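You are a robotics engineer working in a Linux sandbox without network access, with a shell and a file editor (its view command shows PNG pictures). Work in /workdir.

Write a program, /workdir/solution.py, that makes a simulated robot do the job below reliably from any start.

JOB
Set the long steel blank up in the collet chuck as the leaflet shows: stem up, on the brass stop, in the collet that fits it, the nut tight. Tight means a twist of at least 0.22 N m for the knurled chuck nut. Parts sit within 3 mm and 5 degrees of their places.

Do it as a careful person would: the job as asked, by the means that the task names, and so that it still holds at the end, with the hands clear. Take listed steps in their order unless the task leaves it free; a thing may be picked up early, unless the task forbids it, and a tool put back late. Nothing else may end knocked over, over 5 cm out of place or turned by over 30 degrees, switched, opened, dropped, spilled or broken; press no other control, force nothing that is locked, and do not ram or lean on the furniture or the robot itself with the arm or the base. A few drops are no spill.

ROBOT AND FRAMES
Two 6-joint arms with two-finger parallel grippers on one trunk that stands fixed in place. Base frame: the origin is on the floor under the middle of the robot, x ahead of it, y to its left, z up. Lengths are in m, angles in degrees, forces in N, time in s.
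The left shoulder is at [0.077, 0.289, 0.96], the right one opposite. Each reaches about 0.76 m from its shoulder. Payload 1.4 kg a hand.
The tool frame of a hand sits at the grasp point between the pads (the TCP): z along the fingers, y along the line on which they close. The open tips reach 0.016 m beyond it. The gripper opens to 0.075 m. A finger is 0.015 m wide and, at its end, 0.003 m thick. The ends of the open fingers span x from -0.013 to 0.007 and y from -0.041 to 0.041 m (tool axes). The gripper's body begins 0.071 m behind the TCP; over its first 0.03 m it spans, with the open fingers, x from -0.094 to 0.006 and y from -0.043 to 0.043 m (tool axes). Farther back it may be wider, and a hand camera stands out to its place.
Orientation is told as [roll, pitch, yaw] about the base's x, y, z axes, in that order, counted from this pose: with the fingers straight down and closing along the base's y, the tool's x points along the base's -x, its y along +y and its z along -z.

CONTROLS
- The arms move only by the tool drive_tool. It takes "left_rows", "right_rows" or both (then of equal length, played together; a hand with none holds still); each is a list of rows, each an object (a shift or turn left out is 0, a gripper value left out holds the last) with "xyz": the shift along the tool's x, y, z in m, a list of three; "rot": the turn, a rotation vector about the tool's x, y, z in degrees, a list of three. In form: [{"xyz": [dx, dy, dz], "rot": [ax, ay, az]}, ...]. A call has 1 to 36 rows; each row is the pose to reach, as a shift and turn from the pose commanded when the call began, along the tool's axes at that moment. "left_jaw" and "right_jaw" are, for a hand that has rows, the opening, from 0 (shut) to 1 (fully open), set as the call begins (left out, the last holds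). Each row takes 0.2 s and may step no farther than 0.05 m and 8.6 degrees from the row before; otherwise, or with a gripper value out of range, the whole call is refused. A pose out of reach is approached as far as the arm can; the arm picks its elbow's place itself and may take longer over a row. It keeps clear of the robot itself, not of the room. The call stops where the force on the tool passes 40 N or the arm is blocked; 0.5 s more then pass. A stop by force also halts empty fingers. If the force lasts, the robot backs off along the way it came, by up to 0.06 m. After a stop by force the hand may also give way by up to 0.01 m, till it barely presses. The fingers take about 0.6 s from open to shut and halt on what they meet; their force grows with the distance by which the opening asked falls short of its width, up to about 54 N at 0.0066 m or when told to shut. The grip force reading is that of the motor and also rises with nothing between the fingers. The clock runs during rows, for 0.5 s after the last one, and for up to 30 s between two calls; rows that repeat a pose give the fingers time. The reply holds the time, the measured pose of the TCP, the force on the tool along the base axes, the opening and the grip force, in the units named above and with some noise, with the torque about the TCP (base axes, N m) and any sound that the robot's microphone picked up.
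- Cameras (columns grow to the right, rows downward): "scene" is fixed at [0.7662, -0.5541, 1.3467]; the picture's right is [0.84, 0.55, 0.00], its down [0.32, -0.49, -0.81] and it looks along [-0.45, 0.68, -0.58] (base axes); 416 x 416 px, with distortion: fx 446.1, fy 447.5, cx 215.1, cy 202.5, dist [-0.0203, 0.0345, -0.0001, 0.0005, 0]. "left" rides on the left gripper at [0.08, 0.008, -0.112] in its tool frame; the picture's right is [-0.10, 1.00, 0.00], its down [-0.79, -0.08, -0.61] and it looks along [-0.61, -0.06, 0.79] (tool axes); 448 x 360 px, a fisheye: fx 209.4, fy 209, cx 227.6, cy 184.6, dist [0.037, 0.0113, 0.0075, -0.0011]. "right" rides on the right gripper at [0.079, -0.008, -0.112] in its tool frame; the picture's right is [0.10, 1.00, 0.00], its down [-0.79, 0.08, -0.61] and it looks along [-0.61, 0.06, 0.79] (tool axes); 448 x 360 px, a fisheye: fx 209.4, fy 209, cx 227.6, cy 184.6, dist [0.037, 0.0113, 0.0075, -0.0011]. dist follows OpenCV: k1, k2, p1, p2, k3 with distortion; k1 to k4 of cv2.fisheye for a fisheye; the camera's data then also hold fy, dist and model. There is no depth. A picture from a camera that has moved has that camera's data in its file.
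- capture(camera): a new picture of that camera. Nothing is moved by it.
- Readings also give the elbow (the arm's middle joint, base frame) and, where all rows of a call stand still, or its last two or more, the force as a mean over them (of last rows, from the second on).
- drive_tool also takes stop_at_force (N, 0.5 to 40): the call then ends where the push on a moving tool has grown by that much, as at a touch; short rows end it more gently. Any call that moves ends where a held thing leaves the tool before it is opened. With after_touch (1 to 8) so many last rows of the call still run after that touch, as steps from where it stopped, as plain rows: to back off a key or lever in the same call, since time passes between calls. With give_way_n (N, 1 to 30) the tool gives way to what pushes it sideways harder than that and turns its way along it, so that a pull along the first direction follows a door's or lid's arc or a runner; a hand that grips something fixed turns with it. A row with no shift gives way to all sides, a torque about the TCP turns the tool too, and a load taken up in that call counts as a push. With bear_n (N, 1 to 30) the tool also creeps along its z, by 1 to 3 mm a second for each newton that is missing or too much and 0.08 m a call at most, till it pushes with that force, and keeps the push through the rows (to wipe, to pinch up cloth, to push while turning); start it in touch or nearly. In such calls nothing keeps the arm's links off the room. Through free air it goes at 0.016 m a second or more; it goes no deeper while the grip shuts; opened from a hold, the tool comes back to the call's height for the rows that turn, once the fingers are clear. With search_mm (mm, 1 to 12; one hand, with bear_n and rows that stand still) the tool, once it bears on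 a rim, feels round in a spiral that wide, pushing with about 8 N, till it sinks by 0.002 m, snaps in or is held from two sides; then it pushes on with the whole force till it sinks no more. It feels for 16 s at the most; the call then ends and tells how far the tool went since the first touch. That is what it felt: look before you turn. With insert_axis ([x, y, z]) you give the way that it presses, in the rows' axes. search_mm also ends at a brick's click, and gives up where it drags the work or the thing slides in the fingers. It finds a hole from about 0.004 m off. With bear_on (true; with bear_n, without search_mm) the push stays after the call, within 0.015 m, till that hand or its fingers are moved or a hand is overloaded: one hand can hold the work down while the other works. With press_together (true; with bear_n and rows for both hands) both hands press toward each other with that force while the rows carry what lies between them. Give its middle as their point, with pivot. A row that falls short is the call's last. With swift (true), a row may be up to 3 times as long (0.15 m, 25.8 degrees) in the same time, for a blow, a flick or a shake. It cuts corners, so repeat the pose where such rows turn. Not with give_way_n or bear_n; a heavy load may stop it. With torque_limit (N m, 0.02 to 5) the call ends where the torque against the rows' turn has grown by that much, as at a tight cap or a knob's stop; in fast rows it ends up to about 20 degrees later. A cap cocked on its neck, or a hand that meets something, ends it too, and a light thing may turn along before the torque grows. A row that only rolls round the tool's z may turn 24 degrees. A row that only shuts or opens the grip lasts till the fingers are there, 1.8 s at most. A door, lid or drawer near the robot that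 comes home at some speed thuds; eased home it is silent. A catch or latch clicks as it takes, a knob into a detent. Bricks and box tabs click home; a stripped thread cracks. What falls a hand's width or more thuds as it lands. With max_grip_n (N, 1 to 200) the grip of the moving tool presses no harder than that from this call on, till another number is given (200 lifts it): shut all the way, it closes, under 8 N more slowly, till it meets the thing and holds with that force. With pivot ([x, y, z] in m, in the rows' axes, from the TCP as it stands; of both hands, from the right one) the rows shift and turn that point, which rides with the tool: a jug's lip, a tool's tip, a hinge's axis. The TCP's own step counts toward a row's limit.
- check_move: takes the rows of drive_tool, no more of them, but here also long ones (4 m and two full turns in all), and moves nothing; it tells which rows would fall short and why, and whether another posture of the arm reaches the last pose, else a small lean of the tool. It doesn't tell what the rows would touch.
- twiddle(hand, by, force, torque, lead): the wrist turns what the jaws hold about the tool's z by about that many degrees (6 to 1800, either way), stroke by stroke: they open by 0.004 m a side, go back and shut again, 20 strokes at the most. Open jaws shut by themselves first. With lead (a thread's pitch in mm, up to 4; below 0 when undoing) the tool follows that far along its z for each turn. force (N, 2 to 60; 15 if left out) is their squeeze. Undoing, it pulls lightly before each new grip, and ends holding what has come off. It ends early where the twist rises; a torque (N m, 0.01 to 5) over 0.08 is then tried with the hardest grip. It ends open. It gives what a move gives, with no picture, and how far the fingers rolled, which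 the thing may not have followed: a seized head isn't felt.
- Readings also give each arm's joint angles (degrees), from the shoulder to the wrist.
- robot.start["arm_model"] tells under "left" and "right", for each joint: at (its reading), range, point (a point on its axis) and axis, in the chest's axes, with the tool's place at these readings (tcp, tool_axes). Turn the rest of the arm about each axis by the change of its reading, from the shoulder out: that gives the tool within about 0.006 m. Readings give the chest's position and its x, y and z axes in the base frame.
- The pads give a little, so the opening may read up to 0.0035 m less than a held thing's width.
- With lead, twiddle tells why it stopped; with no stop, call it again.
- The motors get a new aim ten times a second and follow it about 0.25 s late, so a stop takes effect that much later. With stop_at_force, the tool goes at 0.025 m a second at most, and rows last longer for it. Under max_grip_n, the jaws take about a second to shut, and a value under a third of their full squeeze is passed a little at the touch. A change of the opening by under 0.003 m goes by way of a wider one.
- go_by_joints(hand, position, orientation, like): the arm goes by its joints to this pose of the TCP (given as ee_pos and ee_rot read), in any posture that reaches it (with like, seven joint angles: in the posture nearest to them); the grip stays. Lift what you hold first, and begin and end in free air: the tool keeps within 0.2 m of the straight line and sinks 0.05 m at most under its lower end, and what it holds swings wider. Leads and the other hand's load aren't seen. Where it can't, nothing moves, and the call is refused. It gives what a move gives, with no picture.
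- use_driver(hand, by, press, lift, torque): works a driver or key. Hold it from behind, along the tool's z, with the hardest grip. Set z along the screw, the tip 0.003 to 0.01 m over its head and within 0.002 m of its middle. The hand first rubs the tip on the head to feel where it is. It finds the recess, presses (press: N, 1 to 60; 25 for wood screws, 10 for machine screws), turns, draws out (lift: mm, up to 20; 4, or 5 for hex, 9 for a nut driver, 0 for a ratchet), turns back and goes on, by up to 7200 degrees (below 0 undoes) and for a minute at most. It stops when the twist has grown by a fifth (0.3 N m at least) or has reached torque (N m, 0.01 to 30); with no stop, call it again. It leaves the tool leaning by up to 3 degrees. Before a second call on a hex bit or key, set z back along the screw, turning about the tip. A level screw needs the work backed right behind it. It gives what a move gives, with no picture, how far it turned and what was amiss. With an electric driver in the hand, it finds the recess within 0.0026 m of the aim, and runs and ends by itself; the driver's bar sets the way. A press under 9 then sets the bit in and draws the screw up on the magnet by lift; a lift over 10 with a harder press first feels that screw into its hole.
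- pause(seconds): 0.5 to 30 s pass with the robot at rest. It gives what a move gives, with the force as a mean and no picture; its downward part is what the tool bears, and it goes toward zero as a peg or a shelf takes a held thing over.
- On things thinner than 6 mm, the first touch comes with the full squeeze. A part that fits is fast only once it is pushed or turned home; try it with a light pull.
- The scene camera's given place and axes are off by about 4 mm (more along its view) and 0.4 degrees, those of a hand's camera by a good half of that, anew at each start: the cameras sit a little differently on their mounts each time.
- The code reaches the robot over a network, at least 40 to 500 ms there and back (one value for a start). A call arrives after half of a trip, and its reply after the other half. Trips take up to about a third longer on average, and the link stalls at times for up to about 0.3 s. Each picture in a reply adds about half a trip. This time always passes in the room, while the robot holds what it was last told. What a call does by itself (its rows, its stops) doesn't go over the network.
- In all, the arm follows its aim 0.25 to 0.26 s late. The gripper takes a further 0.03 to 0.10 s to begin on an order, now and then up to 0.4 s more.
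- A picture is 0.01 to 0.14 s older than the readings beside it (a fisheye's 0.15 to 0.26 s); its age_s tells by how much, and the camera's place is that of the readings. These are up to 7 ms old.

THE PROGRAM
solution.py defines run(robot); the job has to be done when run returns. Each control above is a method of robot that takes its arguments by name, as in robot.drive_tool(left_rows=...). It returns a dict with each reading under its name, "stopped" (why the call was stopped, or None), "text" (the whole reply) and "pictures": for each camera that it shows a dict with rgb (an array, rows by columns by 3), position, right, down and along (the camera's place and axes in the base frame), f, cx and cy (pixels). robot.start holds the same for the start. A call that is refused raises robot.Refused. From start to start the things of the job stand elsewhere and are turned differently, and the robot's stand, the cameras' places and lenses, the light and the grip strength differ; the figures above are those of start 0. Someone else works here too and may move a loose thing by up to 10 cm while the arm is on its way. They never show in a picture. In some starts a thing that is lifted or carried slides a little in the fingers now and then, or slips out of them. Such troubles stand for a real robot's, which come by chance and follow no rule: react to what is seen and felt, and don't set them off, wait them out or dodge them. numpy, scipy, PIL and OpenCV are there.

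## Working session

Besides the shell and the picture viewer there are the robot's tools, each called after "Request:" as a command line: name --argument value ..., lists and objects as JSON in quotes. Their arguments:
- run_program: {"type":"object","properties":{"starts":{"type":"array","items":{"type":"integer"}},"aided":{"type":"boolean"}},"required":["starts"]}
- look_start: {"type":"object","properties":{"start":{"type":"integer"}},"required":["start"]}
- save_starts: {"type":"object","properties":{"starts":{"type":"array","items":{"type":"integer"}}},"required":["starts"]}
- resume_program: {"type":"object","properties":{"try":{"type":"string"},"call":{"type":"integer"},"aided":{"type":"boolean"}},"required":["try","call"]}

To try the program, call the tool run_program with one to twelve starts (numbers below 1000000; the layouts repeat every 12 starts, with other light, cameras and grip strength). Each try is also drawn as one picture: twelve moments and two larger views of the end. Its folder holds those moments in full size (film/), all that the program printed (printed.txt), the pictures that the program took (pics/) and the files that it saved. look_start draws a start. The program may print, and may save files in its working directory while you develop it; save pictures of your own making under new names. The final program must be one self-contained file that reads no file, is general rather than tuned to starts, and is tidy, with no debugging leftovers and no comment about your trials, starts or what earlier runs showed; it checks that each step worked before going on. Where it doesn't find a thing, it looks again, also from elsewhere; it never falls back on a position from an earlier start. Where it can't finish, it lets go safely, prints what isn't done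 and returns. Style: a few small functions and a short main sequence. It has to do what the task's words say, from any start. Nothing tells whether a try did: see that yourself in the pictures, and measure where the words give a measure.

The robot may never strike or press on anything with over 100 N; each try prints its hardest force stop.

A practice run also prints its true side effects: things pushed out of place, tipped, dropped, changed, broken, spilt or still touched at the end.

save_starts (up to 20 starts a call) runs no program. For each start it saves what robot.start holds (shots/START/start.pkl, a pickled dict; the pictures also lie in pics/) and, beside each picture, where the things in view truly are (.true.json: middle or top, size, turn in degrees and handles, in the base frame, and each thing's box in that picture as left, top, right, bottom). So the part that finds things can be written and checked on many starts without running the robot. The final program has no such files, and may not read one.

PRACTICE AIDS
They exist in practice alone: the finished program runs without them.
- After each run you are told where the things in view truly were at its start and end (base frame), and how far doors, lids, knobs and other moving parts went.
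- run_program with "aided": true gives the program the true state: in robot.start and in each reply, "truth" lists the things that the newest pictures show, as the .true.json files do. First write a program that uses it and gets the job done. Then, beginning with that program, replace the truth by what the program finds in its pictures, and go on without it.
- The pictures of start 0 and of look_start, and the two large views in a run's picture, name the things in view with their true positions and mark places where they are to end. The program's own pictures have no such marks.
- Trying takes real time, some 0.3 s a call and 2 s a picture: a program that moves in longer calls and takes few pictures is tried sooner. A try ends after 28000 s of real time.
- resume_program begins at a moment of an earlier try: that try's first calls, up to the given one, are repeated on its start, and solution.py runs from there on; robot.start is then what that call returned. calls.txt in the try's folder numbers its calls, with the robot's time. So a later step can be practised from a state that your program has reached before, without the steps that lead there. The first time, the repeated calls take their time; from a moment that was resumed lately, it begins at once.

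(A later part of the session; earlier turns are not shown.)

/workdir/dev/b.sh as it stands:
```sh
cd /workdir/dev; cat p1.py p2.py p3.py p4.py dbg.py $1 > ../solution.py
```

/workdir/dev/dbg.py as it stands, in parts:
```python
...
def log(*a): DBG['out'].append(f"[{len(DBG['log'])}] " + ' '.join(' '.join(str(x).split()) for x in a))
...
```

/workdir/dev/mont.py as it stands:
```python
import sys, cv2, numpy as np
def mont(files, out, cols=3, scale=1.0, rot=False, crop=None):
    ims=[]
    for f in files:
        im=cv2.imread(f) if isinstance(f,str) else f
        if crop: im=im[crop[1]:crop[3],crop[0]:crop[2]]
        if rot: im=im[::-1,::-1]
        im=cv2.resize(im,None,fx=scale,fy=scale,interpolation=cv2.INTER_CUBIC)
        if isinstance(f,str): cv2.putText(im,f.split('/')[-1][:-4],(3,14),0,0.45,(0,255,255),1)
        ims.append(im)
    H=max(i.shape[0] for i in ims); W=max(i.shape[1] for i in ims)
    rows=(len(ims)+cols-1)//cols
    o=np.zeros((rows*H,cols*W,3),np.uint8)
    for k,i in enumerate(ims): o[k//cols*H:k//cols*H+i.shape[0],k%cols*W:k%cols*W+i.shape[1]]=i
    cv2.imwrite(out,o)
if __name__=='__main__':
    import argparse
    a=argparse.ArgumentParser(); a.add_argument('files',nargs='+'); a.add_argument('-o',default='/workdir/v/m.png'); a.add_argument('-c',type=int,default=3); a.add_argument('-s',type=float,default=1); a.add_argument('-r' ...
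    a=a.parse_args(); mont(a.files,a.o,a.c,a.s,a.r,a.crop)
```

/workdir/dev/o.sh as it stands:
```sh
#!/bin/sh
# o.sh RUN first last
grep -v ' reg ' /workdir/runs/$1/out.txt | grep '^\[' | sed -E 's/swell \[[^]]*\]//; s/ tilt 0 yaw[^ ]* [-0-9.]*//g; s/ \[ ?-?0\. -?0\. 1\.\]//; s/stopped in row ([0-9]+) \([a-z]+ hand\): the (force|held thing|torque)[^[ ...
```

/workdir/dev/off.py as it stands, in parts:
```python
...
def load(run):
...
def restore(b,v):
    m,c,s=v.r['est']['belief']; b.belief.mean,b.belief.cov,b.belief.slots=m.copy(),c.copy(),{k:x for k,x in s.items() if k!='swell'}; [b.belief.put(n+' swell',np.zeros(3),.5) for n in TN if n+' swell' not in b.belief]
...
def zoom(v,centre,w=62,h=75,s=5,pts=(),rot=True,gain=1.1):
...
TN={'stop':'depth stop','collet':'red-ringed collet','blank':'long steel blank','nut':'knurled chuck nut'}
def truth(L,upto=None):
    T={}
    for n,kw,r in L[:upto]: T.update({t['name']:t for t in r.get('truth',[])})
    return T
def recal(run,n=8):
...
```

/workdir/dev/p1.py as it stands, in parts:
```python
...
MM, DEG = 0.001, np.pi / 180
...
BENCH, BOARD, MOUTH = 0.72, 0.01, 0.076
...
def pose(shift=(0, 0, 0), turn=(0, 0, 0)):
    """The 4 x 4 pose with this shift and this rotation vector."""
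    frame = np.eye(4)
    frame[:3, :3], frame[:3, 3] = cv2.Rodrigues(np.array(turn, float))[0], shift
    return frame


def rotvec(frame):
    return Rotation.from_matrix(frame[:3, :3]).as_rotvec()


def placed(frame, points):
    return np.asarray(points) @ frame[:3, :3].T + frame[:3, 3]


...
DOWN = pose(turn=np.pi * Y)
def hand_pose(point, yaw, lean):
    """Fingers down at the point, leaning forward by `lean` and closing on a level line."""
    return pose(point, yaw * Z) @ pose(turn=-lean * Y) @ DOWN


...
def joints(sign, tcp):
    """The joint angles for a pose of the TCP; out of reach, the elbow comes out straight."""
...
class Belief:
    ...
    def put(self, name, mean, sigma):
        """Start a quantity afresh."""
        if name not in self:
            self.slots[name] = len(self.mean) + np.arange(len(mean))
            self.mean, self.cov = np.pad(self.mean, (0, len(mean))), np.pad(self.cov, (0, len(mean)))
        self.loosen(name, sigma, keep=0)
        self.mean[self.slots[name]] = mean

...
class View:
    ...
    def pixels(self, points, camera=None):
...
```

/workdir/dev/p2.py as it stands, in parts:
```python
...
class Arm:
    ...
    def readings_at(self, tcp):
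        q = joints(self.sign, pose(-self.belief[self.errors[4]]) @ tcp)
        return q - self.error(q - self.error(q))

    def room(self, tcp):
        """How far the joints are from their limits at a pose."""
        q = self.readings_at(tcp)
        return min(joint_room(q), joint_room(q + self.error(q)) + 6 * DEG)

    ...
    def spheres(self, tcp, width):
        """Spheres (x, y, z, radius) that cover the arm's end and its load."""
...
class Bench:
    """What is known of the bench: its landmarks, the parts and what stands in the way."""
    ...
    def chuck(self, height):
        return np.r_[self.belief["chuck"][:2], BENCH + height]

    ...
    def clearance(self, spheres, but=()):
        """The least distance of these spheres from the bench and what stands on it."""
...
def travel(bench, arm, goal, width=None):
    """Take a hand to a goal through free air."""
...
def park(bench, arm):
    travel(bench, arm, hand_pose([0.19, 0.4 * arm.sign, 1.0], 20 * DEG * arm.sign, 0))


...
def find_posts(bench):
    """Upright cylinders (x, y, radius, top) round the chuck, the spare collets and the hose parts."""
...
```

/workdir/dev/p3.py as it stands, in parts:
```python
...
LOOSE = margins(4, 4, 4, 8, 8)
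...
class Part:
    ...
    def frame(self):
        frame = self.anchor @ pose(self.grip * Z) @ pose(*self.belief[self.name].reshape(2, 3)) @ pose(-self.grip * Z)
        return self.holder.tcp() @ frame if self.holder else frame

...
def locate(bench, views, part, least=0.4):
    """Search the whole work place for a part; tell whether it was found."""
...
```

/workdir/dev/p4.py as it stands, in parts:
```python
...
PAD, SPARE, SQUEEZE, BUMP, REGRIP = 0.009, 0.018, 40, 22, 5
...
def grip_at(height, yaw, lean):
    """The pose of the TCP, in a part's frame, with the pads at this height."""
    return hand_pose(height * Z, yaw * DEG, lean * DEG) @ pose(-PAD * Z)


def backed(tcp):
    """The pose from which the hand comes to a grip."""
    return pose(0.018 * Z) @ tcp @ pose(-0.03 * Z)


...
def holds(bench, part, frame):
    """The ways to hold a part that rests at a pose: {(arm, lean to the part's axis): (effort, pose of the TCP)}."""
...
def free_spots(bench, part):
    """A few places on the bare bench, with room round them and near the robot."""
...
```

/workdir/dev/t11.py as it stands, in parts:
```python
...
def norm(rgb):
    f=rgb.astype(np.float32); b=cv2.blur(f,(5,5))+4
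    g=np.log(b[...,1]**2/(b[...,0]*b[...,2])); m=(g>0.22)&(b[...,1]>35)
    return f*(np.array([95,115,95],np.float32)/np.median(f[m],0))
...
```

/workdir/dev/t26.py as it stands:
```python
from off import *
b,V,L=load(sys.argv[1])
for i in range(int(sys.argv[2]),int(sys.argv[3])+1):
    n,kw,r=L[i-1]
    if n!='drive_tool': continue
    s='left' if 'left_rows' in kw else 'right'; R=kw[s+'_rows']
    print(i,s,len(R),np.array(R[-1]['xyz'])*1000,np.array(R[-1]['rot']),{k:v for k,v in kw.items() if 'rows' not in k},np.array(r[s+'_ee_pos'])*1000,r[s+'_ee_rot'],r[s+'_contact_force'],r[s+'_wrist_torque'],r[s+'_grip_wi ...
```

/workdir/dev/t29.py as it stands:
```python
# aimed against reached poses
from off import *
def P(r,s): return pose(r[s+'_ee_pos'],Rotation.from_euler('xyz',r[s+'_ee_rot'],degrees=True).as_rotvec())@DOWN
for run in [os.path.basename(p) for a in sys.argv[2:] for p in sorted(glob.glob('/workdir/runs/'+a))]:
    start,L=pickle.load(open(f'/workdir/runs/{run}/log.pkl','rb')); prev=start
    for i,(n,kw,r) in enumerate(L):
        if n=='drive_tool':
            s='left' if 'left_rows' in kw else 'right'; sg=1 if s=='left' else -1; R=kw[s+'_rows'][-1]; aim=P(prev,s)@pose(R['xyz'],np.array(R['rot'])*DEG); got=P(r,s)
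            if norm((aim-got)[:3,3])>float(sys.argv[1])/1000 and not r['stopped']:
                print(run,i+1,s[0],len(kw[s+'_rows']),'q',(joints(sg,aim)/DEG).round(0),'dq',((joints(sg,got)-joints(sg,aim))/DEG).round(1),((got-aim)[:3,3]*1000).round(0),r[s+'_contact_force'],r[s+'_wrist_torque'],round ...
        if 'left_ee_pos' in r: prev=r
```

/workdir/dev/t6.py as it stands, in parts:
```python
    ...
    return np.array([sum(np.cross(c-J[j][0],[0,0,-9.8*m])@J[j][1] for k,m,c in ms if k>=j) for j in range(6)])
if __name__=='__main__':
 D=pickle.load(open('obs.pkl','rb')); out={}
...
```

```bash
cd /workdir/dev && python3 t26.py 022_start18 368 380 | cut -c1-250; python3 t29.py 8 '022*' | cut -c1-200 | head -30
cat > t32.py <<'E'
# small moves: commanded against reached, by joint
from off import *
def P(r,s): return pose(r[s+'_ee_pos'],Rotation.from_euler('xyz',r[s+'_ee_rot'],degrees=True).as_rotvec())@DOWN
D=[]
for run in [os.path.basename(p) for a in sys.argv[1:] for p in sorted(glob.glob('/workdir/runs/'+a))]:
    start,L=pickle.load(open(f'/workdir/runs/{run}/log.pkl','rb')); prev=start; last={'left':np.zeros(6),'right':np.zeros(6)}
    for i,(n,kw,r) in enumerate(L):
        if n=='drive_tool':
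            s='left' if 'left_rows' in kw else 'right'; sg=1 if s=='left' else -1; R=kw[s+'_rows']
            Q=[joints(sg,P(prev,s))]+[joints(sg,P(prev,s)@pose(x['xyz'],np.array(x['rot'])*DEG)) for x in R]
            nxt=L[i+1][2] if i+1<len(L) and L[i+1][0]=='pause' else r
            got=joints(sg,P(r,s)); got2=joints(sg,P(nxt,s))
            if not r['stopped']: D.append((run,i+1,len(R),'stop_at_force' in kw,(Q[-1]-Q[0])/DEG,(got-Q[0])/DEG,(got2-Q[0])/DEG,last[s].copy(),norm(R[-1]['xyz']),Q[0]/DEG))
            d=(got-Q[0] if len(R)<3 else Q[-1]-Q[-2])/DEG; last[s]=np.where(abs(d)>0.04,np.sign(d),last[s])
        if 'left_ee_pos' in r: prev=r
pickle.dump(D,open('/tmp/small.pkl','wb'))
E
OMP_NUM_THREADS=1 python3 t32.py '020*' '022*'
cat > t33.py <<'E'
import pickle,numpy as np
np.set_printoptions(suppress=True,precision=2,linewidth=200)
D=[d for d in pickle.load(open('/tmp/small.pkl','rb')) if d[3] and 0.0003<d[8]<0.006]
print(len(D))
c,g,g2,l=(np.array([d[k] for d in D]) for k in (4,5,6,7))
print('after pause',np.abs(g-g2).max(0),np.std(g-g2,0))
for j in range(6):
    for rev in (1,-1):
        s=''
        for lo,hi in ((0.01,0.05),(0.05,0.1),(0.1,0.2),(0.2,0.4),(0.4,0.8),(0.8,3)):
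            m=(abs(c[:,j])>lo)&(abs(c[:,j])<=hi)&(np.sign(c[:,j])*l[:,j]==rev); e=((g2-c)*np.sign(c))[m,j]
            s+=f' | {m.sum():3d} {e.mean():5.2f}±{e.std():.2f}' if m.any() else ' |               '
        print(j,'same' if rev>0 else 'rev ',s)
E
python3 t33.py
```

```text
368 left 15 [-30.77 -50.93  11.26] [ -6.64  -6.34 -69.86] {} [201.  358.3 945.2] [-12.7, -20.5, 18.7] [0.4, 0.9, 0.4] [0.03, -0.03, 0.02] 0.0748 None
371 left 24 [-30.96   1.34  28.72] [ 20.82  22.98 -68.83] {'left_jaw': 0.8} [171.8 393.7 988.8] [-48.9, 2.9, 61.3] [0.0, -1.7, -0.5] [0.02, 0.05, 0.05] 0.0604 None
374 left 27 [ 35.48 -14.06 -26.93] [ 25.18  -0.2  -59.  ] {} [172.3 393.7 988.6] [-49.3, 3.2, 61.7] [0.1, -0.6, 0.4] [-0.01, 0.02, 0.01] 0.0604 None
375 left 20 [-36.74 -25.14  98.22] [-23.59  -5.39 -18.43] {} [266.1 379.1 941.9] [-23.7, 9.8, 79.6] [0.7, 2.3, 1.0] [-0.03, 0.01, -0.03] 0.0604 None
378 left 34 [-4.08 15.02 -1.51] [ 23.36   6.08 -24.17] {'stop_at_force': 22} [ 218.2  444.8 1055. ] [-40.3, 27.2, 96.9] [0.1, -1.9, -0.7] [0.03, 0.01, 0.04] 0.0604 None
022_start18 364 l 7 q [ 19. -33. 154.  37.  -4.   4.] dq [  7.9  -2.2  -8.8  13.1  -6.6 -24. ] [-11.  19.  40.] [0.1, 0.0, -0.1] [0.01, -0.03, 0.0] 0.9
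022_start18 367 l 18 q [ 10. -38. 144.  56.   4.  36.] dq [ 27.3   4.3  -7.3   6.  -22.7 -54.7] [-10.  45.  27.] [-0.4, 0.6, 0.5] [0.04, 0.01, 0.0] 2.0
022_start18 368 l 15 q [ 23. -38. 139.  58.  -6.  66.] dq [ 14.    4.4  -2.2   3.7 -12.6 -84.3] [-44.  40. -11.] [0.4, 0.9, 0.4] [0.03, -0.03, 0.02] 0.8
022_start18 371 l 24 q [ 56.   5. 128.  67. -38.  17.] dq [ 26.2 -12.5  -3.4  20.5  -5.5 -47.3] [-68.  28.  59.] [0.0, -1.7, -0.5] [0.02, 0.05, 0.05] 19.8
022_start18 374 l 27 q [116.  -1. 140. 102. -44. -13.] dq [-32.9  -6.8 -14.8 -14.6  -0.4 -16.9] [ 26.  25. -30.] [0.1, -0.6, 0.4] [-0.01, 0.02, 0.01] 1.4
022_start18 378 l 34 q [ 67. -14. 146.  46. -49.  42.] dq [ 12.9   9.1 -35.8  41.7   2.6 -20.6] [-34.  60. 118.] [0.1, -1.9, -0.7] [0.03, 0.01, 0.04] 6.6
022_start18 381 l 36 q [102.  -4. 108. 102. -60.  36.] dq [-21.7  -1.4   1.6 -14.8  13.8 -14.5] [ 39. -45. -62.] [0.5, -1.5, -0.4] [-0.04, 0.02, 0.02] 1.2
022_start18 387 l 34 q [ 81.  -5. 109.  88. -46.  34.] dq [ -0.2   0.2  -0.2  -0.1  -0.1 -12.1] [-6. -4. -5.] [1.1, -1.5, -1.2] [0.04, 0.03, 0.05] 1.2
022_start18 394 l 34 q [ 38.   1. 111.  73.  -5.  13.] dq [ 41.8  -4.3  -4.2  14.6 -41.1  11.3] [-19.  47. 106.] [-0.6, -1.5, -0.7] [0.02, 0.0, -0.01] 0.9
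150
after pause [0.09 0.29 0.57 0.43 0.19 0.15] [0.02 0.06 0.12 0.1  0.04 0.04]
0 same  |  26 -0.00±0.04 |  18  0.00±0.05 |  30 -0.00±0.05 |   6 -0.03±0.04 |                |               
0 rev   |  14 -0.01±0.04 |  18 -0.01±0.05 |  25 -0.01±0.04 |   6 -0.12±0.09 |   1  0.01±0.00 |               
1 same  |   8  0.04±0.12 |   7  0.04±0.13 |  10 -0.02±0.11 |  18  0.08±0.24 |   4  0.03±0.25 |   3  0.09±0.22
1 rev   |   6 -0.03±0.02 |  15 -0.05±0.05 |  18 -0.14±0.10 |  29 -0.21±0.12 |  23 -0.25±0.19 |   2 -0.12±0.16
2 same  |   3  0.08±0.07 |   8  0.05±0.20 |   8 -0.00±0.14 |   9  0.10±0.16 |  10  0.05±0.28 |   9  0.13±0.60
2 rev   |   7  0.02±0.07 |   4 -0.08±0.23 |   4 -0.03±0.06 |  18 -0.06±0.23 |  28 -0.14±0.35 |  39 -0.02±0.31
3 same  |   7  0.02±0.13 |   5  0.04±0.28 |   8 -0.07±0.10 |   7 -0.02±0.10 |  12 -0.10±0.16 |   3 -0.16±0.18
3 rev   |   8 -0.04±0.15 |  10 -0.08±0.08 |  11 -0.09±0.11 |  25 -0.13±0.14 |  28 -0.21±0.23 |  23 -0.33±0.46
4 same  |  28 -0.04±0.05 |  17 -0.04±0.05 |   8 -0.05±0.07 |                |                |   1 -0.19±0.00
4 rev   |  15  0.03±0.11 |  11 -0.08±0.05 |                |   2 -0.25±0.04 |                |               
5 same  |  23 -0.02±0.04 |  30 -0.01±0.10 |  32 -0.05±0.09 |   6 -0.06±0.16 |                |               
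5 rev   |  16 -0.05±0.06 |  15 -0.08±0.06 |  15 -0.11±0.07 |   5 -0.21±0.11 |   1  0.07±0.00 |               
```

View /workdir/runs/022_start18/film.png

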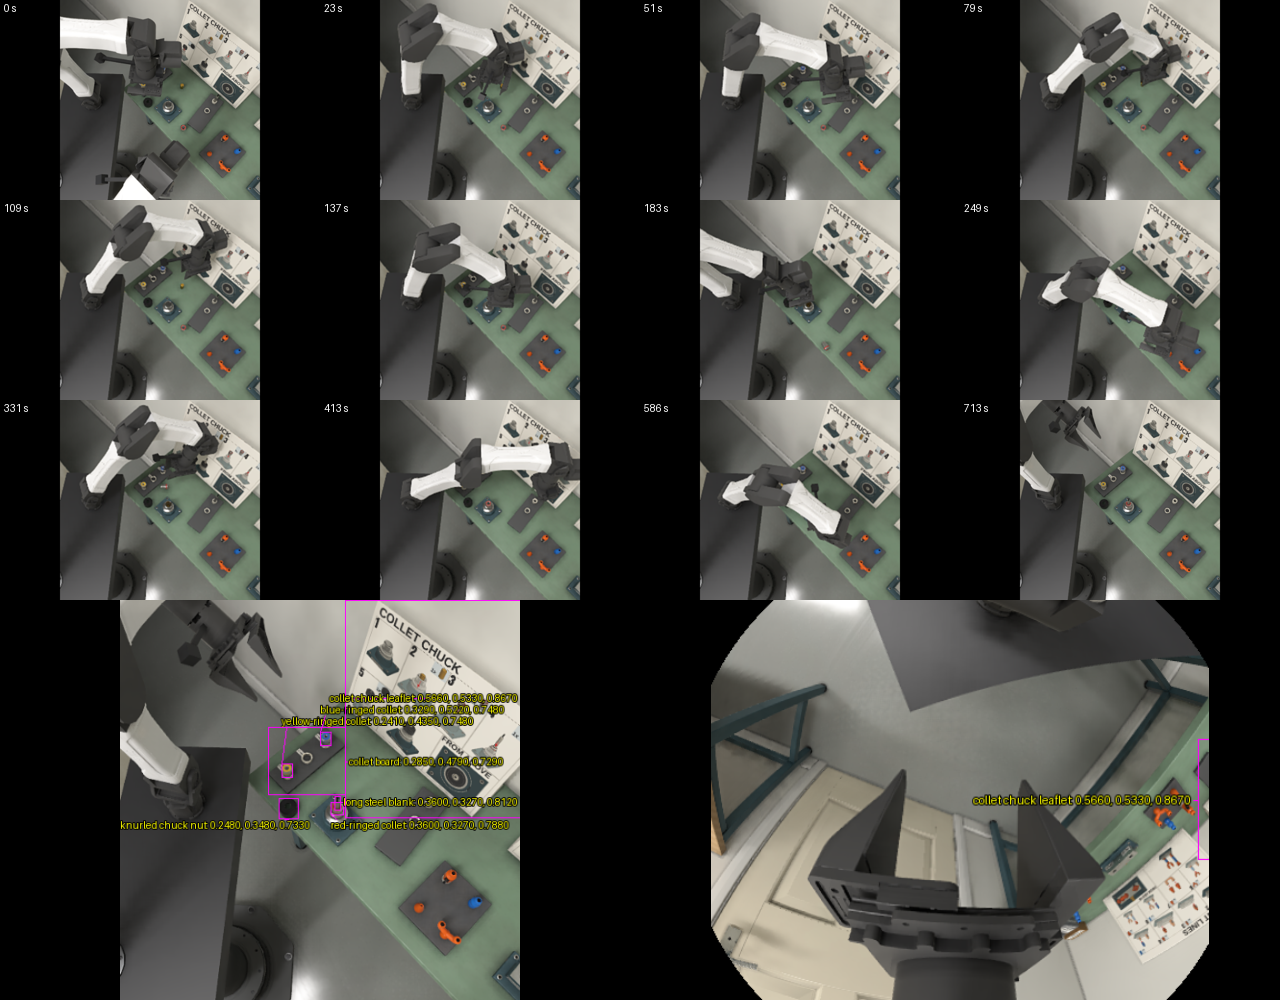

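```bash
cd /workdir/dev && cat > t34.py <<'E'
from off import *
b,V,L=load('022_start18')
for i in (364,371,374): print(L[i-1][2]['text'][:1500]); print()
E
python3 t34.py
```

```text
clock: 658.9
left_ee_pos: [0.2127, 0.3598, 0.9089]
left_ee_rot: [-2.8, -22.4, 5.6]
left_contact_force: [0.1, 0.0, -0.1]
left_wrist_torque: [0.01, -0.03, 0.0]
left_grip_width: 0.0748
left_grip_force: 0.0
left_joint angles: [-26.8, -34.9, 0.0, 144.9, 49.9, 79.5, -19.8]
left_elbow: [-0.0582, 0.2409, 1.1781]
left hand out of reach, approached as far as the arm can: row 1 (row 1: the arm would meet the robot's body; short by 0.005 m and 5.0 degrees)
right_ee_pos: [0.1904, -0.4042, 1.0]
right_ee_rot: [0.0, -0.4, -20.4]
right_contact_force: [0.0, -0.5, -0.3]
right_wrist_torque: [0.0, 0.0, -0.02]
right_grip_width: 0.0753
right_grip_force: 0.1
right_joint angles: [-35.0, -13.9, 0.0, 112.2, 81.4, 89.9, -14.6]
right_elbow: [0.0238, -0.2748, 1.2145]
left joints allow a turn about the tool's z of: [90.0, 0.0]
chest position: [0.0001, 0.0001, 0.9601]
chest axes: [[1.0, 0.0, 0.0], [0.0, 1.0, 0.0], [0.0, 0.0, 1.0]]

clock: 683.7
left_ee_pos: [0.1718, 0.3937, 0.9888]
left_ee_rot: [-48.9, 2.9, 61.3]
left_contact_force: [0.0, -1.7, -0.5]
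left_wrist_torque: [0.02, 0.05, 0.05]
left_grip_width: 0.0604
left_grip_force: 0.0
left_joint angles: [-82.6, -7.6, 0.0, 124.8, 87.7, 46.4, -30.0]
left_elbow: [0.0588, 0.2845, 1.2215]
left hand out of reach, approached as far as the arm can: row 8 (row 8: joint 4 at its end (1 is at the shoulder); short by 0.004 m and 2.0 degrees)
right_ee_pos: [0.1904, -0.4041, 1.0001]
right_ee_rot: [0.0, -0.4, -20.4]
right_contact_force: [-0.3, 0.3, 0.3]
right_wrist_torque: [0.0, 0.0, 0.03]
right_grip_width: 0.0753
right_grip_force: 0.0
right_joint angles: [-34.9, -13.9, 0.0, 112.2, 81.4, 89.9, -14.6]
right_elbow: [0.0238, -0.2748, 1.2145]
left joints allow a turn about the tool's z of: [10.0, -70.0]
chest position: [0.0001, 0.0001, 0.9601]
chest axes: [[1.0, 0.0, 0.0], [0.0, 1.0, 0.0], [0.0, 0.0, 1.0]]

clock: 686.2
left_ee_pos: [0.1723, 0.3937, 0.9886]
left_ee_rot: [-49.3, 3.2, 61.7]
left_contact_force: [0.1, -0.6, 0.4]
left_wrist_torque: [-0.01, 0.02, 0.01]
left_grip_width: 0.0604
left_grip_force: 0.0
left_joint angles: [-82.8, -7.4, 0.0, 125.0, 87.7, 46.0, -30.0]
left_elbow: [0.0571, 0.2865, 1.224]
left hand out of reach, approached as far as the arm can: row 1 (row 1: joint 4 at its end (1 is at the shoulder); short by 0.014 m and 7.0 degrees)
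right_ee_pos: [0.1903, -0.4041, 1.0001]
right_ee_rot: [0.0, -0.4, -20.4]
right_contact_force: [0.9, -0.6, -0.3]
right_wrist_torque: [-0.01, -0.01, -0.03]
right_grip_width: 0.0753
right_grip_force: 0.0
right_joint angles: [-35.0, -13.9, 0.0, 112.2, 81.4, 89.9, -14.6]
right_elbow: [0.0238, -0.2748, 1.2145]
left joints allow a turn about the tool's z of: [10.0, -70.0]
chest position: [0.0001, 0.0001, 0.9601]
chest axes: [[1.0, 0.0, 0.0], [0.0, 1.0, 0.0], [0.0, 0.0, 1.0]]
```

```bash
cd /workdir/dev && cat > probe_body.py <<'E'


def _run(robot):
    import re
    bench = Bench(robot); arm = bench.arms[0]; park(bench, bench.arms[1]); out = []
    travel(bench, arm, hand_pose([0.42, 0.3, 0.95], 0, 0))
    for yaw, lean in ((0, 0), (70, 0), (-60, 0), (0, -25), (20, 25)):
        for y in (0.0, 0.15, 0.3, 0.4, 0.48):
            for z in (0.74, 0.80, 0.86, 0.92):
                xs = np.r_[0.42, np.arange(0.36, 0.10, -0.008)]
                P = [hand_pose([x, y, z], yaw * DEG, lean * DEG) for x in xs]
                steps = [inv(arm.reading) @ p for p in P]
                try: t = robot.check_move(left_rows=[{"xyz": s[:3, 3].tolist(), "rot": (rotvec(s) / DEG).tolist()} for s in steps])['text']
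                except robot.Refused as e: t = 'REF ' + str(e)
                out.append((yaw, lean, y, z, xs, t))
    _pickle.dump(out, open('probe.pkl', 'wb')); print(out[10][-1][:600])
E
sh b.sh probe_body.py
```

```text
(no output)
```

Request:
run_program --starts '[6]' --aided true

```text
start 6: the program ran to its end; ended at 63 s after 104 calls; force stops 0; side effects: none; picture: runs/023_start6/film.png
truly, at the start (base frame, m): depth stop middle [0.423, 0.444, 0.735], turned 109.0 degrees; red-ringed collet middle [0.427, 0.238, 0.738], turned -17.0 degrees; long steel blank middle [0.573, 0.371, 0.772], turned -38.0 degrees; knurled chuck nut middle [0.266, 0.356, 0.733], turned -50.0 degrees; yellow-ringed collet middle [0.241, 0.435, 0.748], turned -45.0 degrees; collet board middle [0.285, 0.479, 0.729], turned -45.0 degrees; round nozzle middle [0.539, 0.133, 0.746], turned -45.0 degrees; blue-ringed collet middle [0.329, 0.523, 0.748], turned -45.0 degrees; two-way branch middle [0.59, 0.082, 0.752], turned -45.0 degrees; chuck parts board middle [0.533, 0.319, 0.732], turned -38.0 degrees; hose board middle [0.596, 0.139, 0.73], turned -45.0 degrees; coolant valve fitting middle [0.599, 0.193, 0.759], turned -45.0 degrees; collet chuck leaflet middle [0.565, 0.533, 0.867], turned -45.0 degrees; short hose piece middle [0.653, 0.146, 0.751], turned -45.0 degrees
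truly, at the end (base frame, m): depth stop middle [0.423, 0.444, 0.735], turned 109.0 degrees; red-ringed collet middle [0.427, 0.238, 0.738], turned -17.0 degrees; long steel blank middle [0.573, 0.371, 0.772], turned -38.0 degrees; knurled chuck nut middle [0.266, 0.356, 0.733], turned -50.0 degrees; chuck parts board middle [0.533, 0.319, 0.732], turned -38.0 degrees; coolant valve fitting middle [0.599, 0.193, 0.759], turned -45.0 degrees; round nozzle middle [0.539, 0.133, 0.746], turned -45.0 degrees; collet chuck leaflet middle [0.565, 0.533, 0.867], turned -45.0 degrees; yellow-ringed collet middle [0.241, 0.435, 0.748], turned -45.0 degrees; blue-ringed collet middle [0.329, 0.523, 0.748], turned -45.0 degrees; collet board middle [0.285, 0.479, 0.729], turned -45.0 degrees; hose board middle [0.596, 0.139, 0.73], turned -45.0 degrees; two-way branch middle [0.59, 0.082, 0.752], turned -45.0 degrees; short hose piece middle [0.653, 0.146, 0.751], turned -45.0 degrees
left hand would fall short: row 20, 21, 22, 23, 24, 25, 26, 27, 28, 29, 30, 31, 32, 33, 34 (row 20: the arm would meet the robot's body; short by 0.009 m and 0.0 degrees; no clear posture reaches the last pose from here)
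```

```bash
cd /workdir/dev && cat > t35.py <<'E'
from off import *
import re
b,V,L=load('023_start6'); arm=b.arms[0]; last=None
for yaw,lean,y,z,xs,t in pickle.load(open('/workdir/runs/023_start6/probe.pkl','rb')):
    if (yaw,lean,y)!=last: print(); print(f'{yaw:4d}{lean:4d} {y:.2f}',end=' '); last=(yaw,lean,y)
    m=re.search(r'\(row (\d+): ([^;]*);',t)
    if not m: print('| ok'.ljust(30),end=''); continue
    x=xs[int(m[1])-1]; tcp=hand_pose([x,y,z],yaw*DEG,lean*DEG); s=arm.spheres(tcp,.075)[:-5]; s=np.r_[s,arm.spheres(tcp,.075)[-2:]]
    near=s[(s[:,2]-s[:,3]<0.893)&(s[:,1]-s[:,3]<0.39)]
    print(f"| {x:.3f} {'BODY' if 'body' in m[2] else m[2][:9]} {(near[:,0]-near[:,3]).min() if len(near) else 9:.3f} {arm.room(tcp)/DEG:.0f}".ljust(30),end='')
E
python3 t35.py
```

```text
   0   0 0.00 | 0.256 BODY 0.149 49         | 0.160 BODY 0.152 36         | 0.160 BODY 0.153 36         | 0.420 joint 4 a 9.000 -11   
   0   0 0.15 | 0.256 BODY 0.149 38         | 0.168 BODY 0.160 24         | 0.160 BODY 0.153 30         | ok                          
   0   0 0.30 | 0.256 BODY 0.149 27         | 0.208 BODY 0.200 19         | 0.216 BODY 0.209 29         | 0.184 BODY 9.000 22         
   0   0 0.40 | 0.256 BODY 0.149 32         | 0.160 BODY 0.152 16         | 0.160 BODY 0.153 24         | 0.112 BODY 9.000 18         
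   0   0 0.48 | 0.160 BODY 9.000 25         | 0.160 BODY 9.000 28         | ok                          | ok                          
  70   0 0.00 | 0.264 joint 6 a 0.204 -2    | 0.264 joint 6 a 0.204 -2    | 0.264 joint 6 a 0.216 -2    | 0.264 joint 6 a 9.000 -2    
  70   0 0.15 | 0.216 BODY 0.156 16         | 0.216 BODY 0.156 16         | 0.200 BODY 0.152 13         | 0.136 joint 6 a 9.000 -2    
  70   0 0.30 | 0.216 BODY 0.156 12         | 0.216 BODY 0.156 16         | 0.200 BODY 0.152 22         | 0.176 BODY 9.000 18         
  70   0 0.40 | 0.216 BODY 0.159 23         | 0.216 BODY 0.225 26         | 0.200 BODY 0.232 31         | 0.128 BODY 9.000 21         
  70   0 0.48 | 0.208 BODY 0.151 36         | ok                          | ok                          | ok                          
 -60   0 0.00 | 0.216 BODY 0.159 38         | 0.216 BODY 0.161 38         | 0.200 BODY 0.155 34         | 0.420 joint 4 a 9.000 -11   
 -60   0 0.15 | 0.216 BODY 0.159 32         | 0.216 BODY 0.161 35         | 0.200 BODY 0.155 39         | ok                          
 -60   0 0.30 | 0.216 BODY 0.159 13         | 0.216 BODY 0.161 17         | 0.200 BODY 0.155 23         | 0.168 BODY 9.000 18         
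 -60   0 0.40 | 0.216 BODY 0.161 15         | 0.216 BODY 0.161 19         | 0.200 BODY 0.155 24         | 0.144 BODY 9.000 16         
 -60   0 0.48 | 0.200 BODY 0.171 17         | 0.200 BODY 0.171 17         | 0.120 joint 6 a 9.000 -2    | 0.120 joint 6 a 9.000 -2    
   0 -25 0.00 | 0.420 joint 4 a 0.372 -11   | 0.420 joint 4 a 0.409 -14   | 0.420 joint 4 a 0.409 -20   | 0.420 joint 4 a 9.000 -26   
   0 -25 0.15 | 0.136 BODY 0.088 33         | 0.420 joint 4 a 0.409 -5    | 0.420 joint 4 a 0.409 -17   | 0.420 joint 4 a 9.000 -30   
   0 -25 0.30 | 0.136 BODY 0.088 21         | 0.168 BODY 0.157 30         | 0.420 joint 4 a 0.409 -7    | 0.420 joint 4 a 9.000 -21   
   0 -25 0.40 | 0.136 BODY 0.088 27         | 0.168 BODY 0.157 35         | 0.420 joint 4 a 0.409 -10   | 0.420 joint 4 a 9.000 -31   
   0 -25 0.48 | 0.136 BODY 9.000 38         | 0.420 joint 4 a 9.000 -12   | 0.420 joint 4 a 9.000 -23   | 0.420 joint 4 a 9.000 -29   
  20  25 0.00 | 0.296 BODY 0.151 43         | 0.272 BODY 0.127 40         | 0.176 BODY 0.136 23         | 0.104 BODY 9.000 9          
  20  25 0.15 | 0.296 BODY 0.151 28         | 0.272 BODY 0.127 27         | 0.176 BODY 0.136 25         | ok                          
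  20  25 0.30 | 0.296 BODY 0.151 12         | 0.272 BODY 0.127 11         | 0.248 BODY 0.208 16         | 0.240 BODY 9.000 26         
  20  25 0.40 | 0.296 BODY 0.151 16         | 0.272 BODY 0.127 15         | 0.216 BODY 0.209 16         | 0.112 BODY 9.000 12         
  20  25 0.48 | 0.288 BODY 9.000 25         | 0.168 BODY 9.000 13         | ok                          | ok                          
```

```bash
cd /workdir/dev && sh b.sh && cat partpics.py; sh o.sh 022_start12 141 190 | grep -E 'spot|fit_views|locate' | grep -E 'collet|blank'| cut -c1-150
```

```text
# partpics.py part half cols step run...
from off import *
name=sys.argv[1]; h,cols,st=map(int,sys.argv[2:5]); tiles=[]
for run in sys.argv[5:]:
    b,V,L=load(run)
    for v in V:
        F=[f for f in v.r.get('fits',[]) if f[0]==name]
        if F:
            t=zoom(v,np.clip(F[-1][4],0,440),h,h,min(8,950/h/cols),pts=[F[-1][2],F[-1][3]] if os.environ.get('PTS') else [],gain=1.2); cv2.putText(t,f"{run[9:]}:{v.i} {F[-1][5]:.2f}",(2,14),0,.5,(0,255,255)); tiles.append(t)
mont(tiles[::st][:cols*5],'/workdir/v/m.png',cols,1)
[155] spot blank 0.48 [588.5 -21.7 772.5] blank:[579. -4. 772.]
[155] locate blank 0 [589.8 -18. 771.7] [-0. 0.01 1. ] blank:[579. -4. 772.]
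[155] spot collet 0.44 [ 655. -166.3 748. ] collet:[547. 123. 738.] tilt 180 yaw 46.0
[155] spot collet 0.34 [ 543.9 -201.8 731.3] [ 0.86 -0.5 0.14] collet:[547. 123. 738.] tilt 180 yaw 46.0
[155] spot collet 0.28 [ 553. -201.3 748. ] [ 0. 0. -1.] collet:[547. 123. 738.] tilt 180 yaw 46.0
[155] fit_views collet [0.41 0. 0. 0. ] True
[155] locate collet 0.09 [ 663.6 -153.5 747.7] collet:[547. 123. 738.] tilt 180 yaw 46.0
[190] spot collet 0.59 [ 678.1 -305.3 738. ] collet:[547. 123. 738.] tilt 180 yaw 46.0
[190] spot collet 0.42 [ 600.2 -257.4 731.3] [-0.5 0.86 0.14] collet:[547. 123. 738.] tilt 180 yaw 46.0
[190] spot collet 0.34 [551.1 87.7 738. ] [ 0. 0. -1.] collet:[547. 123. 738.] tilt 180 yaw 46.0
[190] locate collet 0 [ 663.6 -153.5 747.7] collet:[547. 123. 738.] tilt 180 yaw 46.0
[190] spot blank 0.48 [367.1 17.7 762.5] blank:[680. 10. 726.] tilt 90 yaw -133.0
[190] spot blank 0.63 [402.6 207.7 726. ] [ 0.5 -0.87 0. ] blank:[680. 10. 726.] tilt 90 yaw -133.0
[190] fit_views blank [0. 0. 0. 0.41] True
[190] fit_views blank [0. 0.48 0. 0.45] False
[190] locate blank 0.21 [407.7 204.4 722.1] [ 0.41 -0.89 0.19] blank:[680. 10. 726.] tilt 90 yaw -133.0
```

```bash
cd /workdir/dev && cat > tv.py <<'E'
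# tv.py half cols  RUN:part:first:last ... : zooms at the true place of a part
from off import *
h,cols=int(sys.argv[1]),int(sys.argv[2]); tiles=[]
def true_place(b,L,i,name):
    T=truth(L,i); c=T['collet board']; ch=placed(pose(c['centre'],c['yaw']*DEG*Z),[0.160,-0.054,0])
    return np.array(T[TN[name]]['centre'])-np.r_[ch[:2],BENCH]+b.chuck(0)
for a in sys.argv[3:]:
    run,name,lo,hi=a.split(':'); b,V,L=load(run)
    for v in V:
        if int(lo)<=v.i<=int(hi) and 'est' in v.r:
            restore(b,v); c=v.pixels(true_place(b,L,int(hi),name),v.r['est']['hand']@v.r['est']['mount'])
            t=zoom(v,np.clip(c,0,440),h,h,min(8,950/h/cols),gain=1.2); cv2.putText(t,f"{run[9:]}:{v.i}",(2,14),0,.5,(0,255,255)); tiles.append(t)
mont(tiles,'/workdir/v/m.png',cols,1)
E
python3 tv.py 45 4 022_start12:collet:144:155 022_start12:blank:178:190 022_start23:stop:86:97 022_start16:collet:117:128
```

```text
(no output)
```

View /workdir/v/m.png

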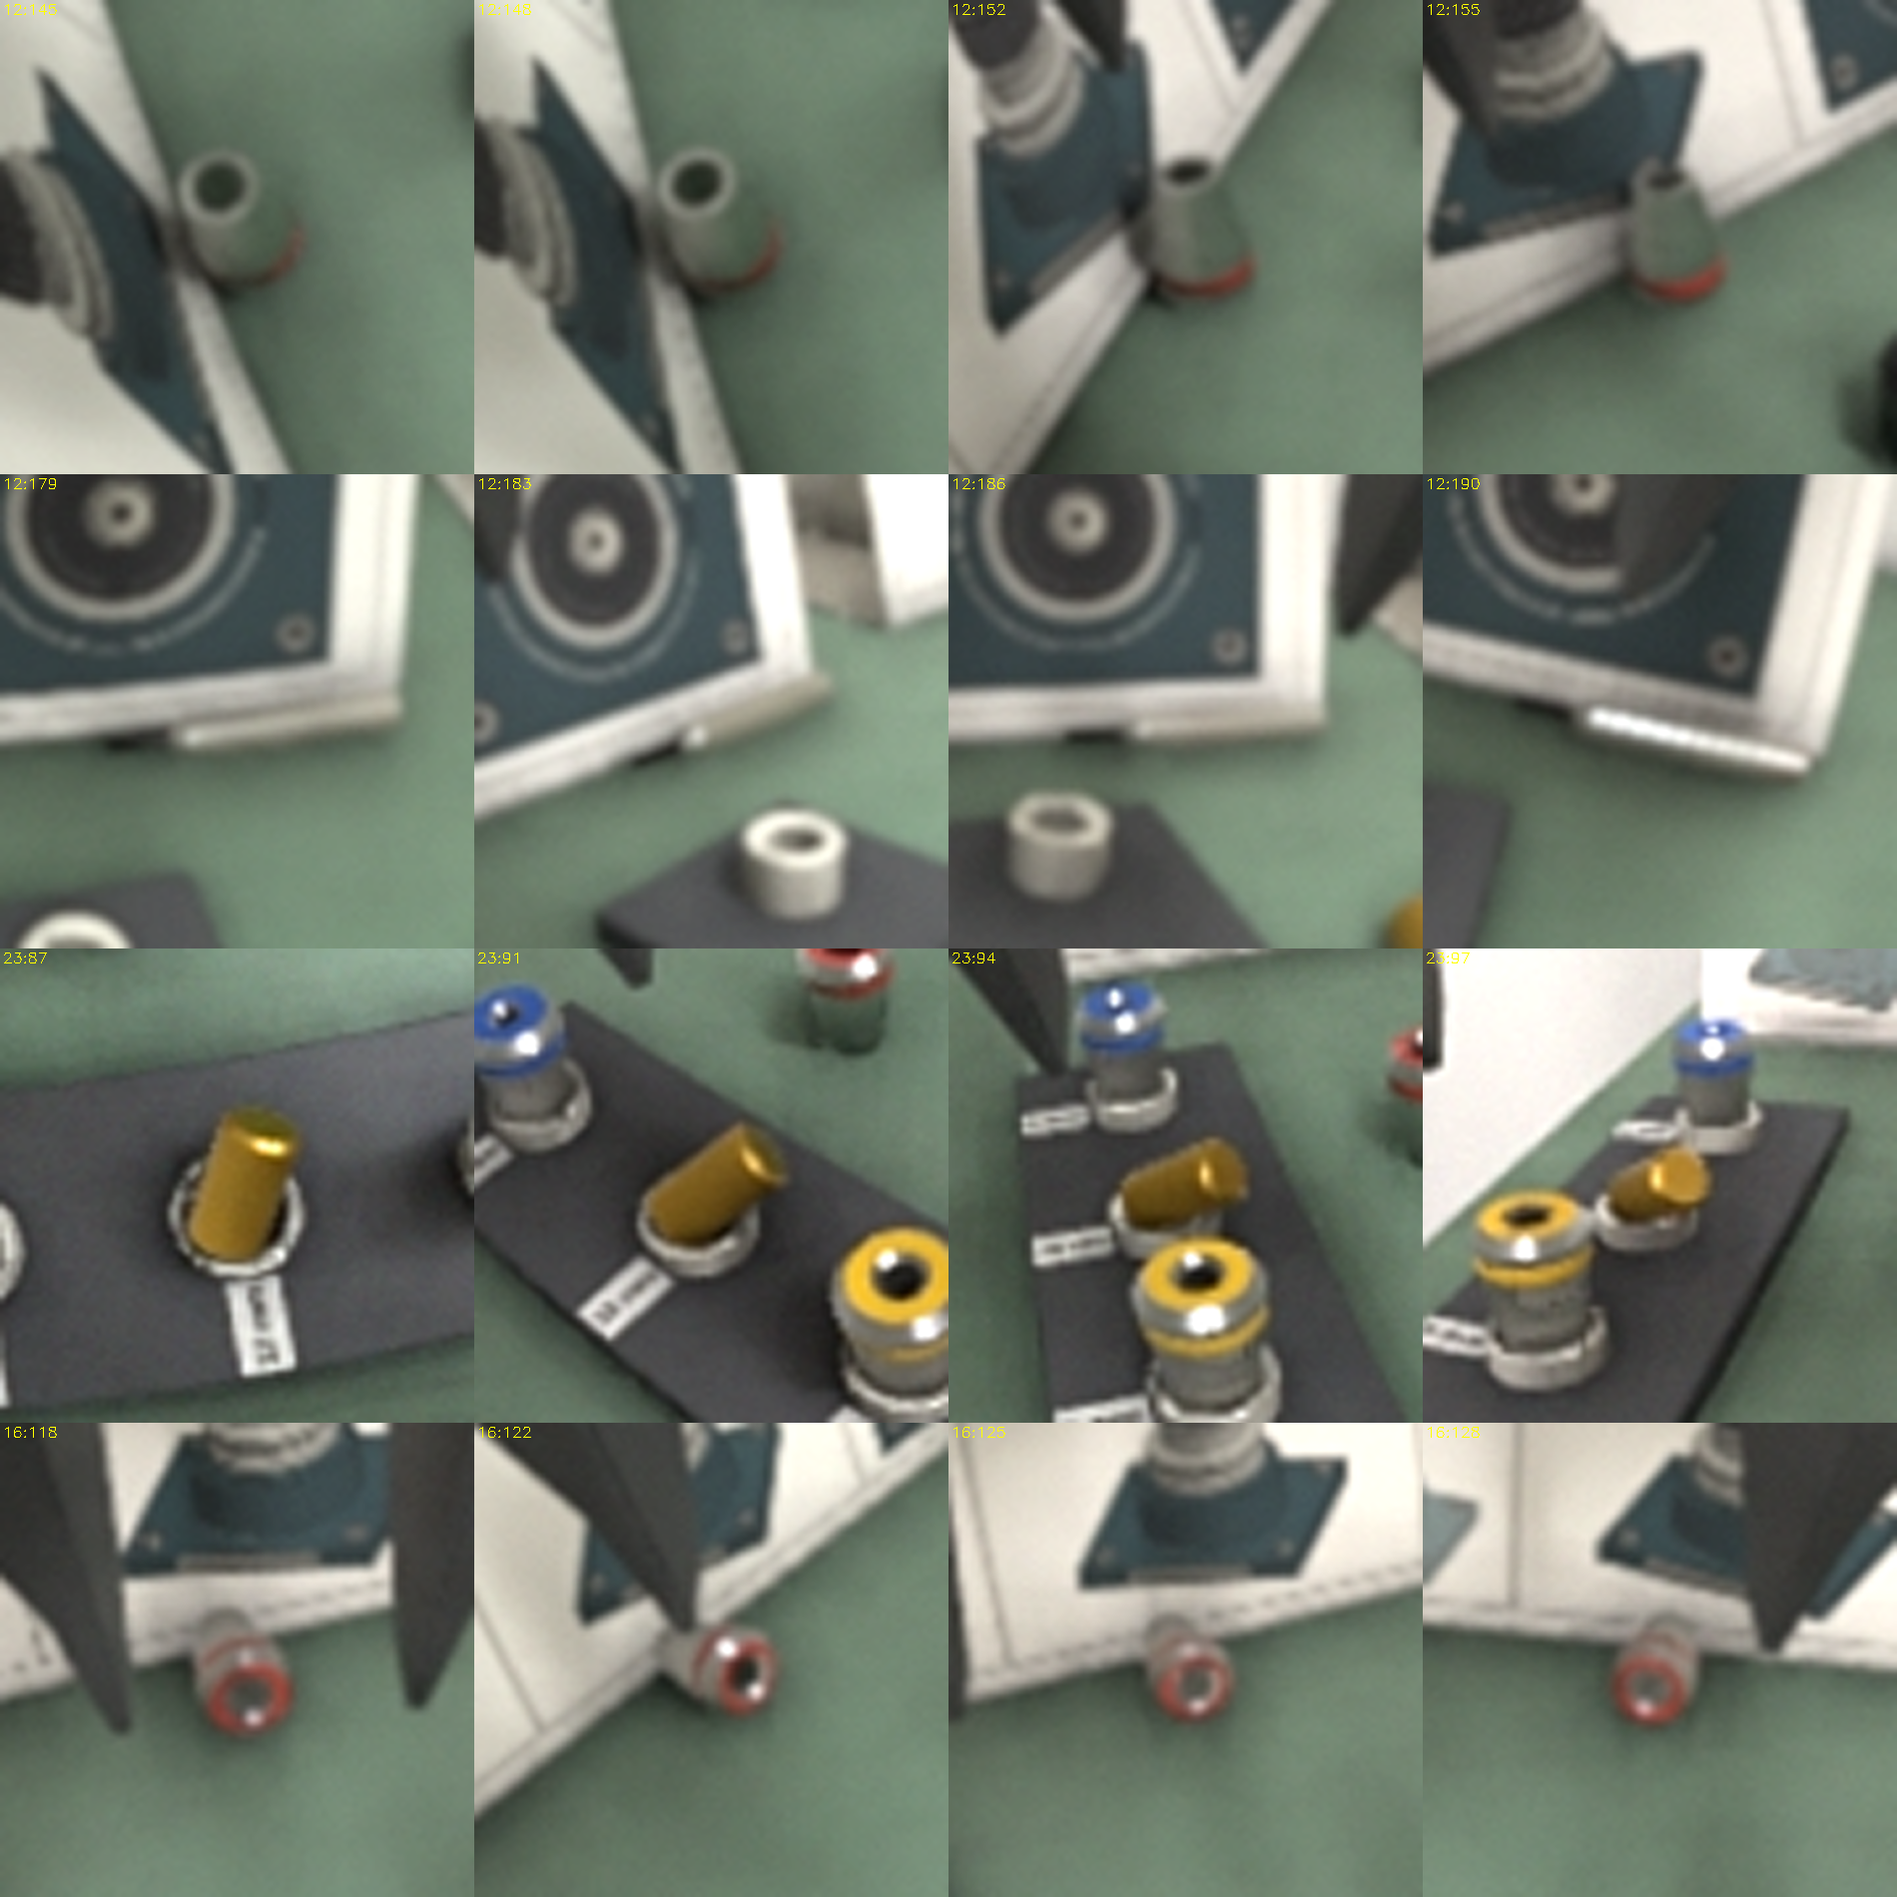

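```bash
cd /workdir/dev && cat > t36.py <<'E'
# why out of reach: t36.py RUN:call:part
from off import *
def setup(run,call):
    b,V,L=recal(run); b.arm=V[1].arm
    for part in b.loose: locate(b,b.views,part)
    v=[v for v in V if v.i<=call][-1]; frames={p.name:p.frame() for p in b.loose if p.anchor is not None}; restore(b,v); b.posts=find_posts(b)
    for p in b.loose:
        if p.name in frames: p.put(frames[p.name],LOOSE)
    return b,V,L,v
if __name__=='__main__':
  for a in sys.argv[1:]:
    run,call,name=a.split(':'); b,V,L,v=setup(run,int(call))
    part=[p for p in b.loose if p.name==name][0]; b.loose=b.loose[b.loose.index(part):]
    part.put([f for f in v.r['fits'] if f[0]==name][-1][1],LOOSE); frame=part.frame(); print(a,frame[:3,2:].T,'leaflet dist',placed(inv(b.leaflet),placed(frame,part.grip*Z)))
    level=np.arctan2(frame[2,1],frame[2,0])/DEG
    for yaw,lean in product((level,level+180),range(-180,180,15)):
        tcp=frame@grip_at(part.grip,yaw,lean)
        if tcp[2,2]<-0.5:
            for arm in b.arms:
                if arm.room(tcp)>-5*DEG:
                    g={}
                    for k in list(b.posts)+[p.name for p in b.loose[1:]]:
                        g[k]=round(1000*b.clearance(arm.spheres(tcp,2*part.radius+SPARE),[n for n in list(b.posts)+list(TN) if n!=k]))
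                    print(arm.side,lean,(arm.readings_at(tcp)/DEG).round(0),round(arm.room(tcp)/DEG),round(arm.room(backed(tcp))/DEG),g)
    print({(a.side,l):round(c[0],1) for (a,l),c in holds(b,part,frame).items()}, free_spots(b,part))
E
OMP_NUM_THREADS=1 python3 t36.py 022_start12:100:stop 022_start23:162:collet 022_start16:128:collet
```

```text
022_start12:100:stop [[-0.85 -0.51  0.11]
 [ 0.62 -0.1   0.72]] leaflet dist [-0.14 -0.22 -0.05]
right -60 [22. 68. 56. 30.  2.  8.] 32 37 {'hoses': -6, 'marks': 13, 'chuck': 13, 'nose': 13, 'collet': 13, 'blank': 13, 'nut': 13}
right -45 [21. 57. 84. -3.  5.  7.] 60 67 {'hoses': -6, 'marks': 13, 'chuck': 13, 'nose': 13, 'collet': 13, 'blank': 13, 'nut': 13}
right -30 [ 20.  55. 101. -33.   8.   5.] 55 56 {'hoses': -16, 'marks': -16, 'chuck': -16, 'nose': -16, 'collet': -16, 'blank': -16, 'nut': -16}
{} [array([0.3 , 0.04, 0.72]), array([0.38, 0.11, 0.72]), array([ 0.43, -0.11,  0.72])]
022_start23:162:collet [[-0.98  0.16  0.13]
 [ 0.54  0.16  0.73]] leaflet dist [-0.2   0.08 -0.06]
left -75 [-17.  63.  63.  45.  -1.   9.] 39 37 {'hoses': 19, 'marks': -4, 'chuck': 19, 'nose': 19, 'blank': 19, 'nut': 19}
left -60 [-18.  50.  91.  15.   2.  10.] 67 67 {'hoses': 18, 'marks': -4, 'chuck': 18, 'nose': 17, 'blank': 18, 'nut': 18}
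left -45 [-19.  44. 111. -13.   4.   9.] 59 54 {'hoses': 18, 'marks': -4, 'chuck': 16, 'nose': 18, 'blank': 18, 'nut': 18}
left -30 [-20.  44. 125. -43.   7.   8.] 45 38 {'hoses': -6, 'marks': -6, 'chuck': -6, 'nose': -6, 'blank': -6, 'nut': -6}
{} [array([ 0.43, -0.08,  0.72]), array([ 0.44, -0.02,  0.72]), array([ 0.51, -0.02,  0.72])]
022_start16:128:collet [[ 0.98  0.2  -0.01]
 [ 0.64  0.16  0.73]] leaflet dist [-0.03  0.03 -0.  ]
left 135 [-17.  71.  56.  14.  20.  19.] 32 42 {'hoses': 15, 'marks': 13, 'chuck': -10, 'nose': -2, 'blank': 15, 'nut': 15}
left 150 [-18.  67.  77. -18.  26.  15.] 51 60 {'hoses': -25, 'marks': -25, 'chuck': -25, 'nose': -25, 'blank': -25, 'nut': -25}
{} [array([ 0.45, -0.05,  0.72]), array([0.62, 0.14, 0.72]), array([0.65, 0.22, 0.72])]
```

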